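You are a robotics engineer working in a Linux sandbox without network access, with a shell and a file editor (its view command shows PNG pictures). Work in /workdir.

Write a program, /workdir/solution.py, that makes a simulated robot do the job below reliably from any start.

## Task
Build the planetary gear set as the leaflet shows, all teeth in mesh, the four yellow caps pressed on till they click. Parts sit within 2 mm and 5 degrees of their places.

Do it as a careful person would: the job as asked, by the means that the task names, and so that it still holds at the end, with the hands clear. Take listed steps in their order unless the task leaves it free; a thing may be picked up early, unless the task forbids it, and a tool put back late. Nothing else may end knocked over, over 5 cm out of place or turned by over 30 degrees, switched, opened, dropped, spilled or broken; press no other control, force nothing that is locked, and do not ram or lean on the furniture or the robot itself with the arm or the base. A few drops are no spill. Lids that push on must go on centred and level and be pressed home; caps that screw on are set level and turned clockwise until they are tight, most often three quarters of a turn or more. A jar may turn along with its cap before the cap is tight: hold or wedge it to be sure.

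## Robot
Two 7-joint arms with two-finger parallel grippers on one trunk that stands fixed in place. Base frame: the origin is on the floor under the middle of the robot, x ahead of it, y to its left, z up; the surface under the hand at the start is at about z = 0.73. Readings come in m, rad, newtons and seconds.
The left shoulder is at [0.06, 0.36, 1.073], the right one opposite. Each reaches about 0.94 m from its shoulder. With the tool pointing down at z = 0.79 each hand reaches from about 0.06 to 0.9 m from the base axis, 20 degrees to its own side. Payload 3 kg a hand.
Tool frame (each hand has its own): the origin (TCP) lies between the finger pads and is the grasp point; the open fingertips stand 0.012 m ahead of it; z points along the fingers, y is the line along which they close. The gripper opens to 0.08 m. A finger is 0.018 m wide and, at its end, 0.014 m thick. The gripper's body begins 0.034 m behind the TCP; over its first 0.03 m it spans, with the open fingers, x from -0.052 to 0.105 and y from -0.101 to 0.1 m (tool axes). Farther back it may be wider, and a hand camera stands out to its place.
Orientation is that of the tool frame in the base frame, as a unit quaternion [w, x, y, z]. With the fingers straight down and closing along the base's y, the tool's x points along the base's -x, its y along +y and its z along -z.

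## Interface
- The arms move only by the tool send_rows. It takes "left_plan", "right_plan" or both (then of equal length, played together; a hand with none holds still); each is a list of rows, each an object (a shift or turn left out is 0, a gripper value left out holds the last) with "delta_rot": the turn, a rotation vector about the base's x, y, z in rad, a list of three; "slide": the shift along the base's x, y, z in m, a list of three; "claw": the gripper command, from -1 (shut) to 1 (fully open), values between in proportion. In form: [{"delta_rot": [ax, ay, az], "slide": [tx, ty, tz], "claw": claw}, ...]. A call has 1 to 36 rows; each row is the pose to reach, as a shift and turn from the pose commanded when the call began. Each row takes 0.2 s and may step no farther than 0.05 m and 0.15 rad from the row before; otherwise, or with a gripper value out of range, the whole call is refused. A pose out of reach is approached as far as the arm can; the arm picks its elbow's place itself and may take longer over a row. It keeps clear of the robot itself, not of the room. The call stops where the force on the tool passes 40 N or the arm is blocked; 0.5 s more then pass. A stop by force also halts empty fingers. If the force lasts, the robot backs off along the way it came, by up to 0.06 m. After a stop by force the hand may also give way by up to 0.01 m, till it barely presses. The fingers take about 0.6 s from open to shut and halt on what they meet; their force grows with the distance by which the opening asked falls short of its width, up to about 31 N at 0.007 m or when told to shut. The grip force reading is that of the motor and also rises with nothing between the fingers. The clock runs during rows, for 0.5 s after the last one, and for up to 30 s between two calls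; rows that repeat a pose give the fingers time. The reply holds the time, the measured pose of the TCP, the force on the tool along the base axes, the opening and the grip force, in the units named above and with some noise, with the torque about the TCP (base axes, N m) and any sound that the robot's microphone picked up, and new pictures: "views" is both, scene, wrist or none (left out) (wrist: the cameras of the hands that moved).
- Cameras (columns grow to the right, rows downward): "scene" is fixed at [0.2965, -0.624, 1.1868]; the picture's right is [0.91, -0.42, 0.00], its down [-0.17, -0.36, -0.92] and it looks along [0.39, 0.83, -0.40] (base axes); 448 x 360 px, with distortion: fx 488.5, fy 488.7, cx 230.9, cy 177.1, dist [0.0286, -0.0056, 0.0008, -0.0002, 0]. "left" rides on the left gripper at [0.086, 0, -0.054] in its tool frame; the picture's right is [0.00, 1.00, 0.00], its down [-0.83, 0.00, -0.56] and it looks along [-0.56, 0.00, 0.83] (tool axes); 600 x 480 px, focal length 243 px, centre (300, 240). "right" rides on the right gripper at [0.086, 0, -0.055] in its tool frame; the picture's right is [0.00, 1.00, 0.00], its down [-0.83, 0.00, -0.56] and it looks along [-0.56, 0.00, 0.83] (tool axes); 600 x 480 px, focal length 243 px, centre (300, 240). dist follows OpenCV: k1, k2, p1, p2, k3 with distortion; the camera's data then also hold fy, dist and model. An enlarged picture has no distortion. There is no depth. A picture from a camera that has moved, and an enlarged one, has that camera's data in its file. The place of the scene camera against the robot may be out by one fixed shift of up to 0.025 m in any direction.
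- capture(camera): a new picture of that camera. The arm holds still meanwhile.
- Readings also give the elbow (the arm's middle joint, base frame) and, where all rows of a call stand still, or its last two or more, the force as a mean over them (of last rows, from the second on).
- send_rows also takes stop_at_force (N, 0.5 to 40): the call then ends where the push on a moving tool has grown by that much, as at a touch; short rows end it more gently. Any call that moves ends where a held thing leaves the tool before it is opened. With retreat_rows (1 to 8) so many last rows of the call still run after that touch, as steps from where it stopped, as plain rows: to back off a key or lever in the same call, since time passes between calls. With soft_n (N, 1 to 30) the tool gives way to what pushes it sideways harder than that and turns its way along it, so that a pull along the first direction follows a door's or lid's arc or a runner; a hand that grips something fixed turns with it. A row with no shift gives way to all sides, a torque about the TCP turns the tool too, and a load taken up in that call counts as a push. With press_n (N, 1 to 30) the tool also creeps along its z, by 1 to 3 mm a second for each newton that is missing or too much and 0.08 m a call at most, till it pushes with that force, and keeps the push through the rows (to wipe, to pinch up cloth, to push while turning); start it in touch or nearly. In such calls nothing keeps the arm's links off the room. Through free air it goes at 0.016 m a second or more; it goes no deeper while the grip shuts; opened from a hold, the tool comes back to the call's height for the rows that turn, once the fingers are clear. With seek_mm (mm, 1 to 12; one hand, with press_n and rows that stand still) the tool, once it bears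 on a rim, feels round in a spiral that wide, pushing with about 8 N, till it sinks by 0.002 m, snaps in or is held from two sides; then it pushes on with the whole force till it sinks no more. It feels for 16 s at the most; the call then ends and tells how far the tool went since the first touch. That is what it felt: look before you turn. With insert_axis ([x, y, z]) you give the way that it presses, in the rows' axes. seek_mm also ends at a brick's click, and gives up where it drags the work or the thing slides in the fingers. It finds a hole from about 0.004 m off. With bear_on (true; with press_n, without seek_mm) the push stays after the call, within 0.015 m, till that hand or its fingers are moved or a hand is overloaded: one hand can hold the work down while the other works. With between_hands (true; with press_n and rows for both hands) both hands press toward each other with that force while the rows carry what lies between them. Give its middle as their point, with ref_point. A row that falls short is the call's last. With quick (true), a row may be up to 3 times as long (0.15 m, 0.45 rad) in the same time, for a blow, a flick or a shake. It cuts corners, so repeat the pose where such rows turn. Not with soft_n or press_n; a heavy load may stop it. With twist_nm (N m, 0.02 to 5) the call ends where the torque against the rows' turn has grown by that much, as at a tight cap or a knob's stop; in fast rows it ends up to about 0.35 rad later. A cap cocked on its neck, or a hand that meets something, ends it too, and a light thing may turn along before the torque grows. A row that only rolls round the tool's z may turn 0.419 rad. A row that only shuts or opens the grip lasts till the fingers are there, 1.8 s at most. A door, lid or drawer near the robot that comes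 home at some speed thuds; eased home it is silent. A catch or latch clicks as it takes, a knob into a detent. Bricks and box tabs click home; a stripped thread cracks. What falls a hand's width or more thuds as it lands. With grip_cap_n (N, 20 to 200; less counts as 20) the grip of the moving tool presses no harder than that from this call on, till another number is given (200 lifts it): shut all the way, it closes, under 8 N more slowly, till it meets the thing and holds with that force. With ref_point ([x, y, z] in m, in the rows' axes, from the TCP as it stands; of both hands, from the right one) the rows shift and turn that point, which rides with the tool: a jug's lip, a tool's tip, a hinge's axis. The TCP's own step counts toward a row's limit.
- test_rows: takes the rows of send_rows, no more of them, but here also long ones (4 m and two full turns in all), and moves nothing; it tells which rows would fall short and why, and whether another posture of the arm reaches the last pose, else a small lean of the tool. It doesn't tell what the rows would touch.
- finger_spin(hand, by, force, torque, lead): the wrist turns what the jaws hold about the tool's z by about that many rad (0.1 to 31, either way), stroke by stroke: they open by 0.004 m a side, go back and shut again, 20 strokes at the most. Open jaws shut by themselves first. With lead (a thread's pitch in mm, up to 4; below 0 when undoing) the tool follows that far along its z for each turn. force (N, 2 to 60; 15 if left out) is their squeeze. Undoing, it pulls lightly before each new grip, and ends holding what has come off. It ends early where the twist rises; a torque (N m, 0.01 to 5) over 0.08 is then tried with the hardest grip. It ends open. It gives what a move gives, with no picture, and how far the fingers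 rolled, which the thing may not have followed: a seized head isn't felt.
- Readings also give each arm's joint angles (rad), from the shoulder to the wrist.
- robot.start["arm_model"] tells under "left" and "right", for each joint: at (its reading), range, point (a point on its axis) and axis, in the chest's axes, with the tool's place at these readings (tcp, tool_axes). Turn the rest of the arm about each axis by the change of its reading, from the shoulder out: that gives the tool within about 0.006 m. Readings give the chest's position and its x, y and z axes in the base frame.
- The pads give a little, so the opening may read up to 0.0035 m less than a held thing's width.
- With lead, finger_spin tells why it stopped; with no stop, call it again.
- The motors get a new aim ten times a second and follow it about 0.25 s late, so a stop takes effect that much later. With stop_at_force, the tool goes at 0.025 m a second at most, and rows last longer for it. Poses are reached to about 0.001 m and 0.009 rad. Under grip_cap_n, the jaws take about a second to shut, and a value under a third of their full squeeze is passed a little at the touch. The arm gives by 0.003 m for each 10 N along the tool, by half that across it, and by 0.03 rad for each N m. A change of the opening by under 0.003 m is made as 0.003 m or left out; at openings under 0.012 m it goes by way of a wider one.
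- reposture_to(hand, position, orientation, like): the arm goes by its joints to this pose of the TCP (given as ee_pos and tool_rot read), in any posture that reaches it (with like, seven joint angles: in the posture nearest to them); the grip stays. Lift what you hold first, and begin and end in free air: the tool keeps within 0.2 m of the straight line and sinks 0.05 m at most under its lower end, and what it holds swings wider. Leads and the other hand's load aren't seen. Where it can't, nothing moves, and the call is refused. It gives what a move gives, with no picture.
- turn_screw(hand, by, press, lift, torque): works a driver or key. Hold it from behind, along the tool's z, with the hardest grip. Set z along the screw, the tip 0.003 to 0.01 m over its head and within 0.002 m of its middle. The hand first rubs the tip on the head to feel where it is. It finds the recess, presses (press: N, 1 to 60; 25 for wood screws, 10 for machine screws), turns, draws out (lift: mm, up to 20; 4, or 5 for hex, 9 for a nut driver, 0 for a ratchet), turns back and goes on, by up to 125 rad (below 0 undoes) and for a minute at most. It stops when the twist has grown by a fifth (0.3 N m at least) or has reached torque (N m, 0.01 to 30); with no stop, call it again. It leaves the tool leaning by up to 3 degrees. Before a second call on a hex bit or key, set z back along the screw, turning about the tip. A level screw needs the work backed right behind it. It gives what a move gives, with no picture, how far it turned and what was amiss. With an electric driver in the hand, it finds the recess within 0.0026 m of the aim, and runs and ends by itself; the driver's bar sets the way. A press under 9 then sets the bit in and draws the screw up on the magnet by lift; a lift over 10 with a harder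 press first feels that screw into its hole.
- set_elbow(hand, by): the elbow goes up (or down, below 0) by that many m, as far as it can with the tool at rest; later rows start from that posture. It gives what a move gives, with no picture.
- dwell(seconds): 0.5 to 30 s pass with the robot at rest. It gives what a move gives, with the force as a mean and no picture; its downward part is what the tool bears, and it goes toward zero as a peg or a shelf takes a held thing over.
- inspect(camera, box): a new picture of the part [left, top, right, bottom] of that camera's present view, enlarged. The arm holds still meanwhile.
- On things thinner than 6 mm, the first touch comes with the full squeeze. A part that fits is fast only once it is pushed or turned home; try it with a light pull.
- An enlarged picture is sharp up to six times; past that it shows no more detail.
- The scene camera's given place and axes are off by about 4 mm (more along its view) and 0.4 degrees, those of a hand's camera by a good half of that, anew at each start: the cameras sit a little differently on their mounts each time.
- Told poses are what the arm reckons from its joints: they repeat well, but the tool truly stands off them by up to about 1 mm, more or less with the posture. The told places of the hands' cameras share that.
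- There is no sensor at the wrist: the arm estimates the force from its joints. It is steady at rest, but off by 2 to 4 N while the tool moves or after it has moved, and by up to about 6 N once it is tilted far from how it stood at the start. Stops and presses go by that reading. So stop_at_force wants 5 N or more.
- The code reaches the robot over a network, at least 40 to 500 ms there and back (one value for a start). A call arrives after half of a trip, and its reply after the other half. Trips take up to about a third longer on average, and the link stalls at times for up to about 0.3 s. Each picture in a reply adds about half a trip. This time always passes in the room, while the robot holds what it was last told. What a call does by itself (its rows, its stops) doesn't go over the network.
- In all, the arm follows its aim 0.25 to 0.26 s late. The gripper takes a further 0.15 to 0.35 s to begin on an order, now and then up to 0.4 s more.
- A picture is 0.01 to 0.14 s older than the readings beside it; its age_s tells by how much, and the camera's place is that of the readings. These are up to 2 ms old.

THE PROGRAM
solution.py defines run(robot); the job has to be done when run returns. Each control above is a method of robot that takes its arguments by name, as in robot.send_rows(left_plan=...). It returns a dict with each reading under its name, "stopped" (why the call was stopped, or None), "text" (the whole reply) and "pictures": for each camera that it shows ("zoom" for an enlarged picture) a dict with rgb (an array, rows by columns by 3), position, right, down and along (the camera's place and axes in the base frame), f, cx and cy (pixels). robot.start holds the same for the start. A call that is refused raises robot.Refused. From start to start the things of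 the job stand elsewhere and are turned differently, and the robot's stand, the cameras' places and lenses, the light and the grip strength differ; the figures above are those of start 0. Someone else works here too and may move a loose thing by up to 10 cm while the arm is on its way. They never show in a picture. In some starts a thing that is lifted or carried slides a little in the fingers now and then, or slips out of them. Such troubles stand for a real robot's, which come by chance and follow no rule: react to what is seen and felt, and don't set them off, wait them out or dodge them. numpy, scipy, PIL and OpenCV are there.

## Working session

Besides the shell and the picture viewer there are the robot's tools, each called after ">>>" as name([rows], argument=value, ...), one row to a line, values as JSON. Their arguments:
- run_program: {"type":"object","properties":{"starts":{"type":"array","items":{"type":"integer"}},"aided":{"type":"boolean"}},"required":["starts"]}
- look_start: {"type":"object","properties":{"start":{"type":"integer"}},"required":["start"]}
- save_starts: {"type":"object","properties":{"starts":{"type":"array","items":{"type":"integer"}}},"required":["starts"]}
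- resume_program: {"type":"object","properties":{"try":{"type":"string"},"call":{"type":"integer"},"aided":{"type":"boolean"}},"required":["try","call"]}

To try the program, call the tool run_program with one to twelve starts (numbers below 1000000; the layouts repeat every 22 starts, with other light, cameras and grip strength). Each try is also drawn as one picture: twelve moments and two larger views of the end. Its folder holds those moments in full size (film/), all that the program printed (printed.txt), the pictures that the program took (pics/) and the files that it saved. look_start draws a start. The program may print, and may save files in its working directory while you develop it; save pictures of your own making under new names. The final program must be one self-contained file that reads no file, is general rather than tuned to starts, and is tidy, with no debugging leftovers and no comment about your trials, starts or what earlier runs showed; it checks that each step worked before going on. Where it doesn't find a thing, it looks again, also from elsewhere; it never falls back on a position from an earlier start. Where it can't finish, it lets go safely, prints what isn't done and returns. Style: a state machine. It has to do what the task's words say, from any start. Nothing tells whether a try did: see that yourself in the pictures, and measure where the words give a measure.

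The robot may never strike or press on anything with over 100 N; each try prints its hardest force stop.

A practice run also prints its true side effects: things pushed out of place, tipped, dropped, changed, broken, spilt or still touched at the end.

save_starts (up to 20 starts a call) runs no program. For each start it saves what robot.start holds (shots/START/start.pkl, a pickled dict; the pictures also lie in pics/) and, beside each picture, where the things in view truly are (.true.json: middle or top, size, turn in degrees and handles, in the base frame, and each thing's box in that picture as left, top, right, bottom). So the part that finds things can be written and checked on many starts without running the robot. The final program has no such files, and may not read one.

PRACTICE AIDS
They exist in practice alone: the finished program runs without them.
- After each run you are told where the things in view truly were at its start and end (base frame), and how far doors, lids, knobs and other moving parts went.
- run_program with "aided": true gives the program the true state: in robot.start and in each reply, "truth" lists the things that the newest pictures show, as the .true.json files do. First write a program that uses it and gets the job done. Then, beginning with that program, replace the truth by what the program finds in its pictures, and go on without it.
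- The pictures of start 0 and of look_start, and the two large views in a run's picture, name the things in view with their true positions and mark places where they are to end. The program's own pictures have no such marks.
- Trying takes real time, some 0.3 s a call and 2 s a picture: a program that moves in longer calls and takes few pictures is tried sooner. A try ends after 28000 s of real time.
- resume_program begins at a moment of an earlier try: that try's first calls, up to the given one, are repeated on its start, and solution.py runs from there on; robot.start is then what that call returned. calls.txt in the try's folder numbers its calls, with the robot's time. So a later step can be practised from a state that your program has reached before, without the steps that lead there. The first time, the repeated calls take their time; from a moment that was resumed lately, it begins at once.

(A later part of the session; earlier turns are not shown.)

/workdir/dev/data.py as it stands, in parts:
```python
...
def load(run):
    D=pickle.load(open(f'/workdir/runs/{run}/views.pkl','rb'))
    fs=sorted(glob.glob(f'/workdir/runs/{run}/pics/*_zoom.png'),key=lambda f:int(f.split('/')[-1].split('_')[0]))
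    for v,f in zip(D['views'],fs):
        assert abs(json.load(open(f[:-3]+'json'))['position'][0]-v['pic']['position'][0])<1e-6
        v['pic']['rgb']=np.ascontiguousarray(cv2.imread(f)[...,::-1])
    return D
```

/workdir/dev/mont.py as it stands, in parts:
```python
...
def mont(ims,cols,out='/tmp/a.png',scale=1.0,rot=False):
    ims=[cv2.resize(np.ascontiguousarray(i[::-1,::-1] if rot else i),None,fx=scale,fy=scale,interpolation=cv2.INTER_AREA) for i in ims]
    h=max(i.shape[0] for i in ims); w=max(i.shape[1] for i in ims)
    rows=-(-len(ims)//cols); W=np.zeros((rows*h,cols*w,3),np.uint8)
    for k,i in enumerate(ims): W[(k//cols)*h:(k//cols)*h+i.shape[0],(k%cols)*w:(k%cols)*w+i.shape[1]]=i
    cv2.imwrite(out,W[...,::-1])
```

```bash
cd /workdir && cat src/35_fit.py dev/lib.py dev/data.py dev/mont.py
```

```text
# ---------------------------------------------------------------- fitting shapes to pictures

def solve_step(jacobian, matches, stiffness):
    weight = np.concatenate([m.weight for m in matches])
    offset = np.concatenate([m.offset for m in matches])
    return np.linalg.solve(jacobian.T @ (jacobian * weight[:, None]) + np.diag(np.square(stiffness)),
                           jacobian.T @ (weight * offset))


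def refine(views, kind, pose, reach=1.0 * MM, hidden=None, level=False, fine=True, every=1, final=1.5):
    """Draws a pose that is about `reach` off onto the edges of the views. Returns it and its matches."""
    pixels = max(reach * views[0].scale(kind.middle(pose)), final)
    steps = np.geomspace(pixels, final, 2 + int(2.5 * np.log(pixels / final)))
    for pixels in (*steps, final):
        matches = [Matches(v, kind.shape, pose, pixels, hidden, fine, every) for v in views]
        pivot = kind.middle(pose)
        stiffness = pixels * np.array([150, 150, 150, 1e6 if level else 6, 1e6 if level else 6, 6])
        step = solve_step(np.vstack([m.jacobian(pivot) for m in matches]), matches, stiffness)
        pose = pose.turned(step[3:], pivot).shifted(step[:3])
    return pose, matches


def quality(matches):
    """The mean support that the pictures give the visible edges: about 0.6 for a good fit."""
    weight = np.concatenate([m.weight for m in matches])
    return float(weight.sum() / max(len(weight), 30))


def evidence(matches):
    """Support beyond chance, summed over the edges, so that a pose that explains more wins."""
    return float(sum((m.weight - 0.25).sum() for m in matches))


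def best_phase(views, kind, pose, hidden=None):
    """The pose turned about its axis so that teeth or arms lie on the pictured ones."""
    tries = [pose.turned(pose.axis * kind.period * k / 6, pose.p) for k in range(6)]
    reach = max(1.5, kind.period / 14 * kind.radius * views[0].scale(kind.middle(pose)))
    return max(tries, key=lambda t: evidence([Matches(v, kind.shape, t, reach, hidden) for v in views]))


class EdgeSearch:
    """Slides shapes over one view, redrawn as a camera aimed straight at the sought place would see it."""

    BINS = 8

    def __init__(self, view, near, size, slack):
        self.near = np.array(near, float)
        ahead = self.near - view.camera.p
        self.pixel = max(0.3 * MM, size / 70)
        self.margin = int(slack / self.pixel)
        half = int(1.25 * size / self.pixel) + self.margin
        R = turn(turn_between(view.camera.axis, unit(ahead))) @ view.camera.R
        self.face = View(None, np.linalg.norm(ahead) / self.pixel, (half, half), Pose(view.camera.p, R), Pose())
        grid = np.dstack(np.meshgrid(np.arange(2 * half + 1), np.arange(2 * half + 1)))
        source = view.project(view.camera.p + self.face.rays(grid))
        smooth = cv2.GaussianBlur(view.rgb, (0, 0), max(0.4 * self.pixel * view.scale(self.near), 0.3))
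        self.face.rgb = cv2.remap(smooth, source.astype(np.float32), None, cv2.INTER_LINEAR,
                                  borderMode=cv2.BORDER_REPLICATE)
        gx, gy = self.face.gradient(0.6)
        maps = []
        for angle in np.arange(self.BINS) * np.pi / self.BINS:
            c, s = np.float32(np.cos(angle)), np.float32(np.sin(angle))
            strength = np.maximum(np.linalg.norm(gx * c + gy * s, axis=2) - np.linalg.norm(gx * s - gy * c, axis=2), 0)
            worth = strength / (strength + 5) * view.inside(source)
            maps.append(cv2.GaussianBlur(worth, (0, 0), 1.0) - 0.6 * cv2.GaussianBlur(worth, (0, 0), 5.0) - 0.03)
        self.windows = np.lib.stride_tricks.sliding_window_view(
            np.array(maps, np.float32), (2 * self.margin + 1,) * 2, axis=(1, 2))

    def slide(self, kind, R, fine):
        """The best score of the part in this attitude, and its pose there."""
        pose = kind.with_middle(self.near, R)
        local, tangents = kind.shape.seen_edges(pose.local(self.face.camera.p), fine, 2)
        pixels = self.face.project(pose(local))
        along = self.face.project(pose(local + 1e-4 * tangents)) - pixels
        bins = np.round(np.arctan2(along[:, 0], -along[:, 1]) / np.pi * self.BINS).astype(int) % self.BINS
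        x, y = np.clip(np.round(pixels).astype(int) - self.margin, 0, self.windows.shape[1] - 1).T
        scores = self.windows[bins, y, x].sum(axis=0) / np.sqrt(len(bins) + 1)
        row, column = np.unravel_index(np.argmax(scores), scores.shape)
        pixel = self.face.centre + [column - self.margin, row - self.margin]
        return scores[row, column], kind.with_middle(self.face.on_level(pixel, self.near[2]), R)


def attitudes(kind, spacing):
    """Attitudes that cover the directions in which the part's axis may point."""
    for tilt in np.linspace(0, kind.max_tilt, 1 + round(kind.max_tilt / spacing)):
        count = max(1, round(2 * np.pi * np.sin(tilt) / spacing))
        for angle in np.arange(count) * 2 * np.pi / count:
            yield turn(heading(angle) * tilt)


def search_part(views, kind, near, slack=12 * MM):
    """The pose of a part whose middle is within `slack` of a point, however it lies, and its matches."""
    search = EdgeSearch(views[0], near, kind.size, slack)
    armed = kind is PLATE
    spins = [turn(UP * angle) for angle in (np.arange(12) * kind.period / 12 if armed else [0])]
    found = [search.slide(kind, R @ spin, armed) for R in attitudes(kind, rad(11)) for spin in spins]
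    starts = []
    for _, pose in sorted(found, key=lambda f: -f[0]):
        if all(np.linalg.norm(rotvec(pose.R @ other.R.T)) > rad(15) or np.linalg.norm(pose.p - other.p) > 4 * MM
               for other in starts):
            starts.append(pose)
        if len(starts) == 6:
            break
    fits = [refine(views[:1], kind, pose, 3.5 * search.pixel, fine=armed, every=2, final=2.0) for pose in starts]
    fits = sorted(fits, key=lambda f: -evidence(f[1]))[:3]
    if kind.period and not armed:
        fits = [(best_phase(views[:1], kind, pose), None) for pose, _ in fits]
    return max((refine(views, kind, pose, 2 * search.pixel) for pose, _ in fits), key=lambda f: evidence(f[1]))


def fit_carrier_and_mount(views, pose, correction):
    """The carrier's place on the table and the error of the camera's told place, from several views."""
    for pixels in (16, 16, 12, 12, 8, 8, 5, 5, 3, 2, 1.5, 1.2, 1.2):
        matches, rows = [], []
        for view in views:
            view.camera = view.told @ correction
            m = Matches(view, CARRIER.shape, pose, pixels, every=2 if pixels > 2 else 1)
            of_camera = -m.jacobian(view.camera.p).reshape(-1, 2, 3) @ view.camera.R
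            rows.append(np.hstack([m.jacobian(pose.p)[:, [0, 1, 5]], of_camera.reshape(-1, 6)]))
            matches.append(m)
        step = solve_step(np.vstack(rows), matches, pixels * np.array([100, 100, 10, 200, 200, 200, 250, 250, 250]))
        pose = pose.turned(UP * step[2], pose.p).shifted([step[0], step[1], 0])
        correction = correction @ Pose(step[3:6], turn(step[6:]))
    return pose, correction, min(quality([m]) for m in matches)


import os; os.environ['OPENBLAS_NUM_THREADS']='1'; os.environ['OMP_NUM_THREADS']='1'
import sys,pickle,glob,time
sys.path.insert(0,'/workdir/dev')
for _f in sorted(glob.glob('/workdir/src/[0-8]*.py')): exec(compile(open(_f).read(),_f,'exec'))
cv2.setNumThreads(1)
from mont import mont
from data import load
np.set_printoptions(precision=2,suppress=True,linewidth=200)
def mkview(pic,corr=Pose()):
    M=np.array([pic['right'],pic['down'],pic['along']]).T; u,_,vt=np.linalg.svd(M)
    return View(pic['rgb'],pic['f'],(pic['cx']-.5,pic['cy']-.5),Pose(pic['position'],u@vt),corr)
def overlay(v,shape,pose,hidden=None,fine=True,z=1):
    m=Matches(v,shape,pose,1.5,hidden,fine); im=cv2.resize(v.rgb,None,fx=z,fy=z,interpolation=cv2.INTER_CUBIC)
    for p,w in zip(m.pixels,m.weight):
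        cv2.circle(im,tuple(np.round(((p+.5)*z-.5)*8).astype(int)),8,(0,255,0) if w>0.25 else (255,0,255),-1,cv2.LINE_AA,3)
    return im
KN=dict(thrust=THRUST,sun=SUN,bush=BUSH,planet=PLANET,ring=RING,plate=PLATE,cap=CAP,bearing=BEARING,carrier=CARRIER)
TN={'thrust ring':THRUST,'sun gear':SUN,'flanged bush':BUSH,'planet gear':PLANET,'ring gear':RING,'carrier plate':PLATE,'retaining cap':CAP,'pilot bearing':BEARING,'planet carrier':CARRIER}
RUNS=[r.split('/')[-1] for r in sorted(glob.glob('/workdir/runs/00[56]*'))]
import pickle,cv2,numpy as np,glob,json
def load(run):
    D=pickle.load(open(f'/workdir/runs/{run}/views.pkl','rb'))
    fs=sorted(glob.glob(f'/workdir/runs/{run}/pics/*_zoom.png'),key=lambda f:int(f.split('/')[-1].split('_')[0]))
    for v,f in zip(D['views'],fs):
        assert abs(json.load(open(f[:-3]+'json'))['position'][0]-v['pic']['position'][0])<1e-6
        v['pic']['rgb']=np.ascontiguousarray(cv2.imread(f)[...,::-1])
    return D
import pickle,sys,numpy as np,cv2
def mont(ims,cols,out='/tmp/a.png',scale=1.0,rot=False):
    ims=[cv2.resize(np.ascontiguousarray(i[::-1,::-1] if rot else i),None,fx=scale,fy=scale,interpolation=cv2.INTER_AREA) for i in ims]
    h=max(i.shape[0] for i in ims); w=max(i.shape[1] for i in ims)
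    rows=-(-len(ims)//cols); W=np.zeros((rows*h,cols*w,3),np.uint8)
    for k,i in enumerate(ims): W[(k//cols)*h:(k//cols)*h+i.shape[0],(k%cols)*w:(k%cols)*w+i.shape[1]]=i
    cv2.imwrite(out,W[...,::-1])
```

```bash
cd /workdir && cat dev/exphead.py dev/exp2.py; cat dev/t_search.py
```

```text
import pickle, time
np.set_printoptions(precision=2,suppress=True,linewidth=200)
LOG=open('log.txt','w'); VIEWS=[]
def log(*a): print(*a,file=LOG,flush=True)
SH=dict(thrust=thrust_shape(),bearing=bearing_shape(),sun=sun_shape(),bush=bush_shape(),planet=planet_shape(),ring=ring_shape(),plate=plate_shape(),cap=cap_shape(),carrier=carrier_shape())
DOWN=np.diag([-1.,1,-1])
def toolR(yaw=0,pitch=0): return turn([0,0,yaw])@turn([0,-pitch,0])@DOWN
def campose(p):
    u,_,vt=np.linalg.svd(np.array([p['right'],p['down'],p['along']]).T); return Pose(p['position'],u@vt)
class Rig:
    def __init__(s,robot): s.robot=robot; s.st=robot.start
class Arm:
    def __init__(s,rig,side):
        s.rig=rig; s.side=side; s.aim=s.pose; s.corr=Pose(); s.clawv=1
        p=rig.robot.capture(camera=side)['pictures'][side]; s.mount=s.pose.inv()@campose(p); s.f=p['f']
    @property
    def pose(s):
        q=s.rig.st[s.side+'_tool_rot']; return Pose(s.rig.st[s.side+'_ee_pos'],Rotation.from_quat([q[1],q[2],q[3],q[0]]).as_matrix())
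    def go(s,*poses,gap=None,step=0.04,hold=0,tag='',**k):
        rows=[]; last=s.aim
        for T in poses:
            d=T.p-last.p; w=rotvec(T.R@last.R.T)
            n=int(max(1,np.ceil(np.linalg.norm(d)/step),np.ceil(np.linalg.norm(w)/0.12)))
            for i in range(1,n+1): rows.append({'slide':list(last.p+d*i/n-s.aim.p),'delta_rot':list(rotvec(turn(w*i/n)@last.R@s.aim.R.T))})
            last=T
        rows+=[dict(rows[-1]) for _ in range(hold)]
        if gap is not None:
            for r in rows: r['claw']=float(np.clip(gap/0.04-1,-1,1))
        t0=time.time()
        st=s.rig.st=s.rig.robot.send_rows(**{s.side+'_plan':rows},**k); h=s.side
        extra=[l for l in st['text'].split('\n') if not any(l.startswith(x) for x in ('time_s','left_','right_','chest','left joints','right joints'))]
        log(tag,h[0],'t',st['time_s'],'rt %.1f'%(time.time()-t0),'e',(s.pose.p-last.p)*1e3,deg(rotvec(s.pose.R@last.R.T)).round(1),'F',st[h+'_ft_force'],'gap',st[h+'_finger_gap'],st[h+'_finger_force'],st['stopped'] or '',extra or '')
        s.aim=s.pose if st['stopped'] or any('out of reach' in e for e in extra) or 'press_n' in k else last
        return st
    def look(s,X,radius,tag='',box=None):
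        c=(s.pose@s.mount@s.corr).local(X); u,v=300+s.f*c[0]/c[2],240+s.f*c[1]/c[2]
        hh=int(np.clip(s.f*radius*np.linalg.norm(c)/c[2]**2,40,240))//4*4; hw=hh*5//4
        u=int(np.clip(u,hw,600-hw)); v=int(np.clip(v,hh,480-hh)); t0=time.time()
        r=s.rig.robot.inspect(camera=s.side,box=box or [u-hw,v-hh,u+hw,v+hh]); p=r['pictures']['zoom']; s.truth=r.get('truth')
        V=View(p['rgb'],p['f'],(p['cx']-.5,p['cy']-.5),campose(p),s.corr); V.tool=V.told@s.mount.inv()
        VIEWS.append(dict(tag=tag,call=s.rig.robot.n,pic={k:v for k,v in p.items() if k!='rgb'},hand=s.side,corr=(s.corr.p,s.corr.R),tool=(V.tool.p,V.tool.R),X=X,gap=s.rig.st[s.side+'_finger_gap'],rt=time.time()-t0))
        return V
def fit(views,shape,pose,reaches=(20,15,10,7,5,3,2,1.5,1.5),flat=False,hidden=None):
    for reach in reaches:
        ms=[Matches(v,shape,pose,reach,hidden) for v in views]
        J=np.vstack([m.jacobian(pose.p) for m in ms]); r=np.concatenate([m.offset for m in ms]); w=np.concatenate([m.weight for m in ms])
        damp=np.array([1/.01]*3+[1/.1 if not flat else 1e6]*2+[1/.1])**2*reach**2
        x=np.linalg.solve(J.T@(J*w[:,None])+np.diag(damp),J.T@(w*r))
        pose=pose.turned(x[3:6],pose.p).shifted(x[:3])
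    return pose,float(w.mean())
def calibrate(arm,pose):
    sh=SH['carrier']; vs=[]; sg=1 if arm.side=='left' else -1
    for yaw,pitch in ((0,0),(-sg*1.1,0.0),(-sg*.4,-0.35),(sg*.6,0.2)):
        T=Pose(pose.p+[0,0,.13]-0.02*heading(yaw),toolR(yaw,pitch)); arm.go(T,hold=1,tag='cal'); vs.append(arm.look(pose.p+[0,0,.04],0.07,'cal'))
    corr=Pose()
    for reach in (20,20,15,15,10,10,7,5,3,2,1.5,1.2,1.2):
        Js=[];rs=[];ws=[]
        for v in vs:
            v.camera=v.told@corr; m=Matches(v,sh,pose,reach); Jc=-m.jacobian(v.camera.p)
            Js.append(np.hstack([m.jacobian(pose.p)[:,[0,1,5]],Jc[:,:3]@v.camera.R,Jc[:,3:]@v.camera.R])); rs.append(m.offset); ws.append(m.weight)
        J=np.vstack(Js); r=np.concatenate(rs); w=np.concatenate(ws)
        damp=np.array([100,100,10,200,200,200,250,250,250])**2*reach**2
        x=np.linalg.solve(J.T@(J*w[:,None])+np.diag(damp),J.T@(w*r))
        pose=pose.turned([0,0,x[2]],pose.p).shifted([x[0],x[1],0]); corr=corr@Pose(x[3:6],turn(x[6:9]))
    arm.corr=corr; log('calib',arm.side,[round(float(a.mean()),2) for a in ws],pose.p*1e3,deg(pose.yaw),corr.p*1e3,deg(rotvec(corr.R)),(arm.mount@corr).p*1e3)
    return pose
NAMES={'thrust':'thrust ring','sun':'sun gear','bush':'flanged bush','planet':'planet gear','ring':'ring gear','plate':'carrier plate','cap':'retaining cap','bearing':'pilot bearing','carrier':'planet carrier'}
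H=dict(thrust=4,sun=31,bush=18,planet=14,ring=30,plate=15,cap=12.65,bearing=10)
GR=dict(thrust=(26,-1.5),sun=(22,19),bush=(12,8),planet=(31,4),ring=(4,20),plate=(33,6.5),cap=(15,4.5),bearing=(32,2.5))
SEAT=dict(thrust=32,sun=36,bush=32,planet=36,ring=32,plate=50,cap=55,bearing=67)
RAD=dict(thrust=18,sun=26,bush=16,planet=22,ring=62,plate=45,cap=14,bearing=22)
def fingers(arm):
    def hidden(points,view):
        g=arm.rig.st[arm.side+'_finger_gap']/2+0.0003
        P=view.tool.local(points); E=view.tool.local(view.camera.p)
        t=np.linspace(0.02,0.3,15)[:,None,None]; Q=P+(E-P)*t
        return ((abs(Q[...,0])<.009)&(abs(Q[...,1])>g)&(abs(Q[...,1])<g+.016)&(Q[...,2]<.012)).any(0)
    return hidden

class Count:
    def __init__(s,r): s.r=r; s.n=0; s.start=r.start; s.Refused=r.Refused
    def __getattr__(s,k):
        def f(**a): s.n+=1; return getattr(s.r,k)(**a)
        return f
SHO={'left':np.array([.06,.36]),'right':np.array([.06,-.36])}
def calib2(arm,pose):
    sh=SH['carrier']; vs=[]; d=pose.p[:2]-SHO[arm.side]; az=np.arctan2(d[1],d[0])*0.6
    for yaw,pitch in ((-.9,0),(0,-.3),(.9,0.)):
        p=pose.p+[0,0,.135]; e=p[:2]-SHO[arm.side]; lim=.77+.2*pitch
        p[:2]=SHO[arm.side]+unit(e)*min(np.linalg.norm(e),lim)
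        arm.go(Pose(p,toolR(az+yaw,pitch)),tag='cal'); vs.append(arm.look(pose.p+[0,0,.04],0.075,'cal'))
def run(robot):
    robot=Count(robot); rig=Rig(robot); L,R=Arm(rig,'left'),Arm(rig,'right')
    things={(t['name'],tuple(t['centre'])):t for t in robot.start['truth']}
    t=[t for t in things.values() if t['name']=='planet carrier'][0]; car0=Pose([*t['centre'][:2],.73],turn([0,0,rad(t['yaw'])]))
    PL,PR=Pose([.42,.38,.95],toolR()),Pose([.42,-.4,.95],toolR()); y0=np.mean([t["centre"][1] for t in things.values() if t["name"]=="thrust ring"] or [car0.p[1]+.16])-.16
    try:
        L.go(PL)
        for arm,pts,park in ((R,[(.55,y0-.36),(.74,y0-.36),(.74,min(y0-.15,-.1)),(.55,y0-.15)],PR),(L,[(.55,y0+.36),(.74,y0+.36),(.74,y0+.16),(.55,y0+.16),(.55,y0),(.72,max(y0,.05))],PL)):
            for x,y in pts:
                arm.go(Pose([x,y,.93],toolR())); arm.look([x,y,.73],1,'survey',box=[100,0,500,320])
                for t in arm.truth or []: things[(t['name'],tuple(t['centre']))]=t
            calib2(arm,car0)
            if arm is R: arm.go(park)
        inv={v:k for k,v in NAMES.items()}
        for arm,park in ((L,PL),(R,PR)):
            todo=[t for t in things.values() if t['name']!='planet carrier' and t['name'] in inv and (t['centre'][1]>0.02)==(arm is L)]
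            while todo:
                t=min(todo,key=lambda t:np.linalg.norm(t['centre']-arm.aim.p)); todo.remove(t); k=inv[t['name']]
                X=np.array(t['centre']); d=X[:2]-SHO[arm.side]; az=np.arctan2(d[1],d[0]); r=min(np.linalg.norm(d)+.02,.77)
                p=np.array([*(SHO[arm.side]+unit(d)*r),.86]); side=heading(az+np.pi/2)*(-1 if arm is L else 1)
                for j,q in enumerate((p,p-side*.07-heading(az)*.04)):
                    arm.go(Pose(q,toolR(az))); arm.look(X+np.random.uniform(-.004,.004,3)*[1,1,0],(RAD[k]+14)*MM,k); VIEWS[-1]['truth']=t
            arm.go(park)
        if abs(car0.p[0]-.707)<.001:
            C=robot.start['pictures']['scene']['position']; p=np.array([.5,-.15,1.0]); d=unit(C-p-[0,0,.05]); z=unit(-UP+d*d[2])
            for Rm in (np.column_stack([np.cross(d,z),d,z]),np.column_stack([d,np.cross(z,d),z])):
                R.go(Pose(p,Rm),gap=.03,hold=2); pic=robot.inspect(camera='scene',box=[95,0,345,200])['pictures']['zoom']
                pickle.dump((pic,R.pose.p,R.pose.R),open('hand%d.pkl'%robot.n,'wb'))
    finally:
        pickle.dump(dict(views=VIEWS,things=list(things.values()),mount={a.side:(a.mount.p,a.mount.R) for a in (L,R)}),open('views.pkl','wb'))
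from lib import *
from multiprocessing import Pool
C=pickle.load(open('/workdir/dev/cal.pkl','rb'))
def job(r):
    D=load(r); out=[]; rng=np.random.default_rng(1)
    V=[v for v in D['views'] if 'truth' in v]
    for i,v in enumerate(V):
        if len(sys.argv)>1 and v['tag'] not in sys.argv[1:]: continue
        t=v['truth']; k=KN[v['tag']]; view=mkview(v['pic'],Pose(*C[r,v['hand']][:2])); X=np.array(t['centre'])
        near=view.on_level(view.project(X+rng.uniform(-.006,.006,3)*[1,1,0]),0.736+k.height/2+(0.011 if k is THRUST else 0)); t0=time.time()
        p,ms=search_part([view],k,near)
        tilt=deg(p.tilt); tilt=min(tilt,180-tilt) if k.two_sided else tilt
        out.append(dict(r=r,i=i,k=v['tag'],e=(k.middle(p)-X)*1e3,dt=tilt-t['tilt'],tt=t['tilt'],q=quality(ms),ev=evidence(ms),t=time.time()-t0,p=(p.p,p.R)))
        o=out[-1]; o['bad']=np.linalg.norm(o['e'])>4 or abs(o['dt'])>4
        if o['bad']: o['im']=overlay(view,k.shape,p)
    return out
with Pool(2) as P: O=sum(P.map(job,RUNS),[])
for k in KN:
    o=[x for x in O if x['k']==k]; g=[x for x in o if not x['bad']]
    if g: print(k,len(o),'bad',len(o)-len(g),'e',np.mean([x['e'] for x in g],0),np.std([x['e'] for x in g],0),'dt %.2f'%np.std([x['dt'] for x in g]),'q',np.percentile([x['q'] for x in g],[0,10,50]),'t %.1f'%np.mean([x['t'] for x in o]))
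B=[x for x in O if x['bad']]
for x in B[:20]: print(x['r'],x['i'],x['k'],x['e'],x['tt'],'%.0f q %.2f'%(x['dt'],x['q']))
if B: mont([x['im'] for x in B[:15]],5,rot=True,scale=.55)
if len(sys.argv)==1: pickle.dump([{k:v for k,v in x.items() if k!='im'} for x in O],open('search.pkl','wb'))
```

```bash
cd /workdir && cat dev/exp1.py | sed -n 60,140p; ls shots/0 shots/0/* runs/006_start4 | head -50; python3 -c "
import json;d=json.load(open([f for f in __import__('glob').glob('shots/4/**/*scene*.true.json',recursive=True)][0]));print(json.dumps(d)[:3000])"
```

```text
            Js.append(np.hstack([m.jacobian(pose.p)[:,[0,1,5]],Jc[:,:3]@v.camera.R,Jc[:,3:]@v.camera.R])); rs.append(m.offset); ws.append(m.weight)
        J=np.vstack(Js); r=np.concatenate(rs); w=np.concatenate(ws)
        damp=np.array([100,100,10,200,200,200,250,250,250])**2*reach**2
        x=np.linalg.solve(J.T@(J*w[:,None])+np.diag(damp),J.T@(w*r))
        pose=pose.turned([0,0,x[2]],pose.p).shifted([x[0],x[1],0]); corr=corr@Pose(x[3:6],turn(x[6:9]))
    arm.corr=corr; log('calib',arm.side,[round(float(a.mean()),2) for a in ws],pose.p*1e3,deg(pose.yaw),corr.p*1e3,deg(rotvec(corr.R)),(arm.mount@corr).p*1e3)
    return pose
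NAMES={'thrust':'thrust ring','sun':'sun gear','bush':'flanged bush','planet':'planet gear','ring':'ring gear','plate':'carrier plate','cap':'retaining cap','bearing':'pilot bearing','carrier':'planet carrier'}
H=dict(thrust=4,sun=31,bush=18,planet=14,ring=30,plate=15,cap=12.65,bearing=10)
GR=dict(thrust=(26,-1.5),sun=(22,19),bush=(12,8),planet=(31,4),ring=(4,20),plate=(33,6.5),cap=(15,4.5),bearing=(32,2.5))
SEAT=dict(thrust=32,sun=36,bush=32,planet=36,ring=32,plate=50,cap=55,bearing=67)
RAD=dict(thrust=18,sun=26,bush=16,planet=22,ring=62,plate=45,cap=14,bearing=22)
def fingers(arm):
    def hidden(points,view):
        g=arm.rig.st[arm.side+'_finger_gap']/2+0.0003
        P=view.tool.local(points); E=view.tool.local(view.camera.p)
        t=np.linspace(0.02,0.3,15)[:,None,None]; Q=P+(E-P)*t
        return ((abs(Q[...,0])<.009)&(abs(Q[...,1])>g)&(abs(Q[...,1])<g+.016)&(Q[...,2]<.012)).any(0)
    return hidden
def place(arm,kind,t,car,pin,yaw):
    sh=SH[kind]; h=H[kind]*MM; w,zt=GR[kind]
    pose=Pose(np.array(t['centre'])-[0,0,h/2],turn([0,0,rad(t['yaw'])])); mid=pose([0,0,h/2])
    gy=0
    if kind=='plate': gy=wrap(pose.yaw+np.pi/4,np.pi/2)
    off=np.zeros(3)
    if kind=='ring': gy=-np.pi/2; off=np.array([-.0502,0,0])
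    arm.go(Pose([*arm.aim.p[:2],0.88],arm.aim.R),Pose(mid+off+[0,0,.11],toolR(gy)),gap=0.08,tag='over')
    arm.go(Pose(mid+off+[0,0,h/2+.035],toolR(gy)),hold=1,tag='hover'); v=arm.look(mid,RAD[kind]*MM,kind+' hover')
    pose,sc=fit([v],sh,pose,flat=True); log(kind,'found',pose.p*1e3,t['centre'],sc)
    G=Pose(pose.p+off+[0,0,zt*MM+.012],toolR(gy))
    arm.go(G.shifted([0,0,.02]),gap=w*MM+.012,hold=3,tag='pre'); arm.go(G,stop_at_force=10,tag='down')
    arm.go(arm.aim,gap=0,hold=2,tag='shut'); inhand=arm.pose.inv()@pose
    arm.go(G.shifted([0,0,.09]),hold=1,tag='lift')
    v=arm.look((arm.pose@inhand)([0,0,h/2]),RAD[kind]*MM,kind+' held')
    p,sc=fit([v],sh,v.tool@inhand,hidden=fingers(arm)); new=v.tool.inv()@p
    log(kind,'held: shift',(new.p-inhand.p)*1e3,'tilt',deg(rotvec(new.R@inhand.R.T)),sc); inhand=new
    seat=car([*(0.03*heading(pin*np.pi/2)[:2] if pin is not None else (0,0)),SEAT[kind]*MM])
    T=Pose([0,0,0],toolR(yaw)); T=T.turned(turn_between((T@inhand).axis,UP),T.p)
    if kind=='plate': T=T.turned([0,0,wrap(car.yaw-(T@inhand).yaw,np.pi/2)],T.p)
    T=T.shifted(seat-(T@inhand).p)
    top=(80 if pin is None else 63)*MM+.73-seat[2]
    arm.go(Pose([*arm.aim.p[:2],T.p[2]+.07],arm.aim.R),T.shifted([0,0,.07]),tag='carry'); arm.go(T.shifted([0,0,top+.004]),hold=2,tag='above')
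    v=arm.look(seat+[0,0,top],max(RAD[kind]*MM,.04),kind+' above')
    p,sc=fit([v],sh,v.tool@inhand,(5,3,2,1.5,1.5),hidden=fingers(arm))
    c,sc2=fit([v],SH['carrier'],car,(5,3,2,1.5,1.5),flat=True,hidden=lambda P,v:fingers(arm)(P,v)|sh.hides(p.local(P),p.local(v.camera.p)))
    log('  part-seat',(p.p-seat)*1e3,deg(p.tilt),sc,'carrier moved',(c.p-car.p)*1e3,sc2)
    d=seat+(c.p-car.p)-p.p; T=arm.aim.shifted(d)
    arm.go(T.shifted([0,0,top+.003]),hold=1,tag='trim')
    end=T.shifted([0,0,.005 if kind=='thrust' else -.001])
    st=arm.go(end,step=.005,stop_at_force=10,tag='insert')
    log('  foot above seat',((arm.pose@inhand).p-seat)*1e3)
    if kind=='cap':
        arm.go(arm.aim,hold=10,press_n=28,tag='press'); log('  foot above seat',((arm.pose@inhand).p-seat)*1e3)
    elif st['stopped'] and (arm.pose@inhand).p[2]-seat[2]>.002:
        a=arm.aim; ctr=(arm.pose@inhand).p; am=.2 if kind!='ring' else .07
        arm.go(a.turned([0,0,am],ctr),a.turned([0,0,-am],ctr),a,step=.002,hold=5,press_n=8,tag='wiggle'); log('  foot above seat',((arm.pose@inhand).p-seat)*1e3)
    arm.look(seat+[0,0,h/2],max(RAD[kind]*MM,.03),kind+' seated')
    arm.go(arm.aim,gap=w*MM+.008,hold=2,tag='open'); arm.go(arm.aim.shifted([0,0,.06]),tag='up')
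    arm.look(car([0,0,.05]),.06,kind+' done')
def run(robot):
    rig=Rig(robot); L,R=Arm(rig,'left'),Arm(rig,'right')
    things=robot.start['truth']
    if isinstance(things,dict): things=things['things']
    log(str(things)[:300])
    def get(k): return [t for t in things if t['name']==NAMES[k] and t['tilt']==0]
    t=get('carrier')[0]; car0=Pose([*t['centre'][:2],.73],turn([0,0,rad(t['yaw'])]))
    PL,PR=Pose([.45,.45,.95],toolR()),Pose([.45,-.45,.95],toolR())
    try:
        L.go(PL); carR=calibrate(R,car0); R.go(PR); carL=calibrate(L,car0)
        diag=wrap(carL.yaw+np.pi/4+.6,np.pi/2)-.6
        place(L,'thrust',get('thrust')[0],carL,None,diag); place(L,'sun',get('sun')[0],carL,None,diag); L.go(PL)
        for kind in ('bush','planet'):
            for k,t in enumerate(get(kind)): place(R,kind,t,carR,k,wrap(carR.yaw+k*np.pi/2-.6,np.pi)+.6)
        R.go(PR)
        place(L,'ring',get('ring')[0],carL,None,diag); place(L,'plate',get('plate')[0],carL,None,diag); L.go(PL)
        for k,t in enumerate(get('cap')): place(R,'cap',t,carR,k,wrap(carR.yaw+k*np.pi/2-.6,np.pi)+.6)
    finally:
        pickle.dump(VIEWS,open('views.pkl','wb'))
shots/0/start.pkl

runs/006_start4:
calls.txt
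film
film.png
log.txt
pics
printed.txt
solution.py
views.pkl

shots/0:
pics
start.pkl

shots/0/pics:
000_left.json
000_left.png
000_left.true.json
000_right.json
000_right.png
000_right.true.json
000_scene.json
000_scene.png
000_scene.true.json
{"time_s": 0.0, "things": [{"name": "planet carrier", "centre": [0.725, 0.079, 0.77], "size": [0.15, 0.13, 0.08], "yaw": -11.0, "tilt": 0, "foot_top_z": [0.73, 0.81], "box": [200, 189, 278, 237]}, {"name": "thrust ring", "centre": [0.64, 0.24, 0.749], "size": [0.026, 0.026, 0.004], "yaw": -90.0, "tilt": 0, "foot_top_z": [0.747, 0.751], "box": [174, 198, 186, 202]}, {"name": "sun gear", "centre": [0.84, 0.262, 0.751], "size": [0.035, 0.035, 0.031], "yaw": 104.0, "tilt": 26, "foot_top_z": [0.728, 0.775], "box": [243, 182, 257, 197]}, {"name": "ring gear", "centre": [0.605, 0.411, 0.754], "size": [0.104, 0.104, 0.03], "yaw": -34.0, "tilt": 0, "foot_top_z": [0.739, 0.769], "box": [133, 172, 171, 193]}, {"name": "carrier plate", "centre": [0.74, 0.473, 0.746], "size": [0.077, 0.077, 0.015], "yaw": -7.0, "tilt": 0, "foot_top_z": [0.739, 0.754], "box": [180, 171, 206, 181]}, {"name": "pilot bearing", "centre": [0.834, 0.341, 0.743], "size": [0.032, 0.032, 0.01], "yaw": 176.0, "tilt": 32, "foot_top_z": [0.729, 0.756], "box": [233, 180, 243, 189]}, {"name": "flanged bush", "centre": [0.575, -0.262, 0.739], "size": [0.019, 0.019, 0.018], "yaw": 78.0, "tilt": 0, "foot_top_z": [0.73, 0.748], "box": [221, 305, 235, 323]}, {"name": "planet gear", "centre": [0.636, -0.313, 0.743], "size": [0.031, 0.031, 0.014], "yaw": 99.0, "tilt": 27, "foot_top_z": [0.729, 0.757], "box": [272, 308, 297, 335]}, {"name": "flanged bush", "centre": [0.605, -0.025, 0.743], "size": [0.019, 0.019, 0.018], "yaw": -11.0, "tilt": 36, "foot_top_z": [0.729, 0.757], "box":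 [194, 238, 204, 251]}, {"name": "planet gear", "centre": [0.618, -0.14, 0.746], "size": [0.031, 0.031, 0.014], "yaw": -122.0, "tilt": 0, "foot_top_z": [0.739, 0.753], "box": [217, 259, 236, 275]}, {"name": "flanged bush", "centre": [0.604, -0.09, 0.748], "size": [0.019, 0.019, 0.018], "yaw": -148.0, "tilt": 0, "foot_top_z": [0.739, 0.757], "box": [203, 249, 215, 262]}, {"name": "planet gear", "centre": [0.843, -0.206, 0.745], "size": [0.031, 0.031, 0.014], "yaw": -34.0, "tilt": 37, "foot_top_z": [0.726, 0.763], "box": [353, 254, 373, 272]}, {"name": "flanged bush", "centre": [0.694, -0.063, 0.748], "size": [0.019, 0.019, 0.018], "yaw": -18.0, "tilt": 0, "foot_top_z": [0.739, 0.757], "box": [245, 237, 255, 249]}, {"name": "planet gear", "centre": [0.644, -0.239, 0.746], "size": [0.031, 0.031, 0.014], "yaw": 70.0, "tilt": 0, "foot_top_z": [0.739, 0.753], "box": [255, 283, 277, 302]}, {"name": "retaining cap", "centre": [0.872, -0.156, 0.738], "size": [0.015, 0.015, 0.013], "yaw": -150.0, "tilt": 90, "foot_top_z": [0.728, 0.747], "box": [354, 248, 364, 258]}, {"name": "retaining cap", "centre": [0.833, -0.3, 0.745], "size": [0.015, 0.015, 0.013], "yaw": -163.0, "tilt": 0, "foot_top_z": [0.739, 0.752], "box": [391, 283, 403, 296]}]}
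```

```bash
cd /workdir/dev && cat > /tmp/v1.py <<'E'
from lib import *
ims=[]
for n in (0,4,5,7,13,6):
    S=pickle.load(open(f'/workdir/shots/{n}/start.pkl','rb'))
    P=S['pictures']
    ims+= [cv2.resize(P['scene']['rgb'],(600,480)), P['left']['rgb'][::-1,::-1],P['right']['rgb'][::-1,::-1]]
mont(ims[:12],3,scale=.8)
E
cp /tmp/v1.py v1.py; python3 v1.py; for n in $(seq 0 19); do python3 -c "
import pickle
S=pickle.load(open('/workdir/shots/$n/start.pkl','rb'))
print($n,S['left_ee_pos'],S['right_ee_pos'],S['left_tool_rot'],[round(x,2) for x in S['pictures']['scene']['position']])"; done
```

```text
0 [0.519, 0.3532, 1.0584] [0.5213, -0.0855, 1.0268] [0.0, 0.0, 1.0, -0.001] [np.float64(0.3), np.float64(-0.62), np.float64(1.19)]
1 [0.5388, 0.2182, 1.0679] [0.4698, -0.217, 1.0388] [0.0, 0.0, 1.0, 0.0] [np.float64(0.26), np.float64(-0.72), np.float64(1.1)]
2 [0.5823, 0.2495, 1.0764] [0.5639, -0.2787, 1.0368] [0.0, -0.001, 1.0, 0.0] [np.float64(0.01), np.float64(-0.59), np.float64(1.21)]
3 [0.4809, 0.2182, 1.0646] [0.5286, -0.2093, 1.0707] [-0.001, -0.002, 1.0, -0.001] [np.float64(0.37), np.float64(-0.68), np.float64(1.26)]
4 [0.5452, 0.263, 0.9996] [0.4926, -0.2729, 1.0102] [0.0, 0.003, 1.0, 0.0] [np.float64(0.37), np.float64(-0.78), np.float64(1.07)]
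5 [0.6021, 0.198, 1.0069] [0.5186, -0.3624, 1.0489] [0.0, 0.0, 1.0, 0.0] [np.float64(-0.01), np.float64(-0.58), np.float64(1.25)]
6 [0.5113, 0.1916, 1.0174] [0.5589, -0.1884, 0.9968] [0.0, 0.0, 1.0, 0.0] [np.float64(0.26), np.float64(-0.66), np.float64(1.12)]
7 [0.5199, 0.2144, 1.0536] [0.4738, -0.2349, 1.0187] [-0.001, -0.001, 1.0, 0.0] [np.float64(0.44), np.float64(-0.44), np.float64(1.62)]
8 [0.5492, 0.1803, 1.0977] [0.5864, -0.2773, 1.0238] [0.0, -0.001, 1.0, 0.0] [np.float64(0.39), np.float64(-0.76), np.float64(1.2)]
9 [0.5289, 0.1739, 1.0217] [0.5021, -0.2471, 1.049] [0.0, -0.001, 1.0, 0.0] [np.float64(0.4), np.float64(-0.66), np.float64(1.37)]
10 [0.6513, 0.2126, 0.9947] [0.4559, -0.255, 1.0269] [0.0, 0.0, 1.0, 0.0] [np.float64(0.1), np.float64(-0.72), np.float64(1.24)]
11 [0.5423, 0.2668, 1.038] [0.4779, -0.2362, 1.0045] [0.001, 0.0, 1.0, 0.0] [np.float64(0.17), np.float64(-0.73), np.float64(1.1)]
12 [0.4813, 0.1848, 1.0766] [0.5613, -0.2026, 1.0169] [0.0, 0.0, 1.0, 0.0] [np.float64(0.16), np.float64(-0.66), np.float64(1.06)]
13 [0.6003, 0.122, 1.0753] [0.5552, -0.3318, 1.084] [0.0, 0.0, 1.0, 0.0] [np.float64(0.43), np.float64(-0.8), np.float64(1.41)]
14 [0.6804, 0.1346, 1.0986] [0.5717, -0.322, 1.0284] [0.0, -0.001, 1.0, 0.0] [np.float64(0.08), np.float64(-0.68), np.float64(1.18)]
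15 [0.5274, 0.2554, 1.0011] [0.5011, -0.1872, 1.0076] [0.0, 0.0, 1.0, 0.0] [np.float64(0.29), np.float64(-0.72), np.float64(1.19)]
16 [0.5992, 0.1102, 1.0595] [0.509, -0.3078, 1.0501] [0.0, -0.001, 1.0, 0.0] [np.float64(0.13), np.float64(-0.78), np.float64(1.07)]
17 [0.549, 0.2369, 1.0113] [0.6163, -0.3269, 1.0446] [0.0, 0.0, 1.0, 0.0] [np.float64(0.42), np.float64(0.06), np.float64(1.82)]
18 [0.4653, 0.2971, 1.083] [0.6791, -0.1442, 1.0337] [0.0, 0.0, 1.0, 0.0] [np.float64(0.42), np.float64(-0.67), np.float64(1.15)]
19 [0.4688, 0.2412, 0.9945] [0.601, -0.1164, 1.0326] [-0.001, -0.001, 1.0, -0.001] [np.float64(0.28), np.float64(-0.64), np.float64(1.09)]
```

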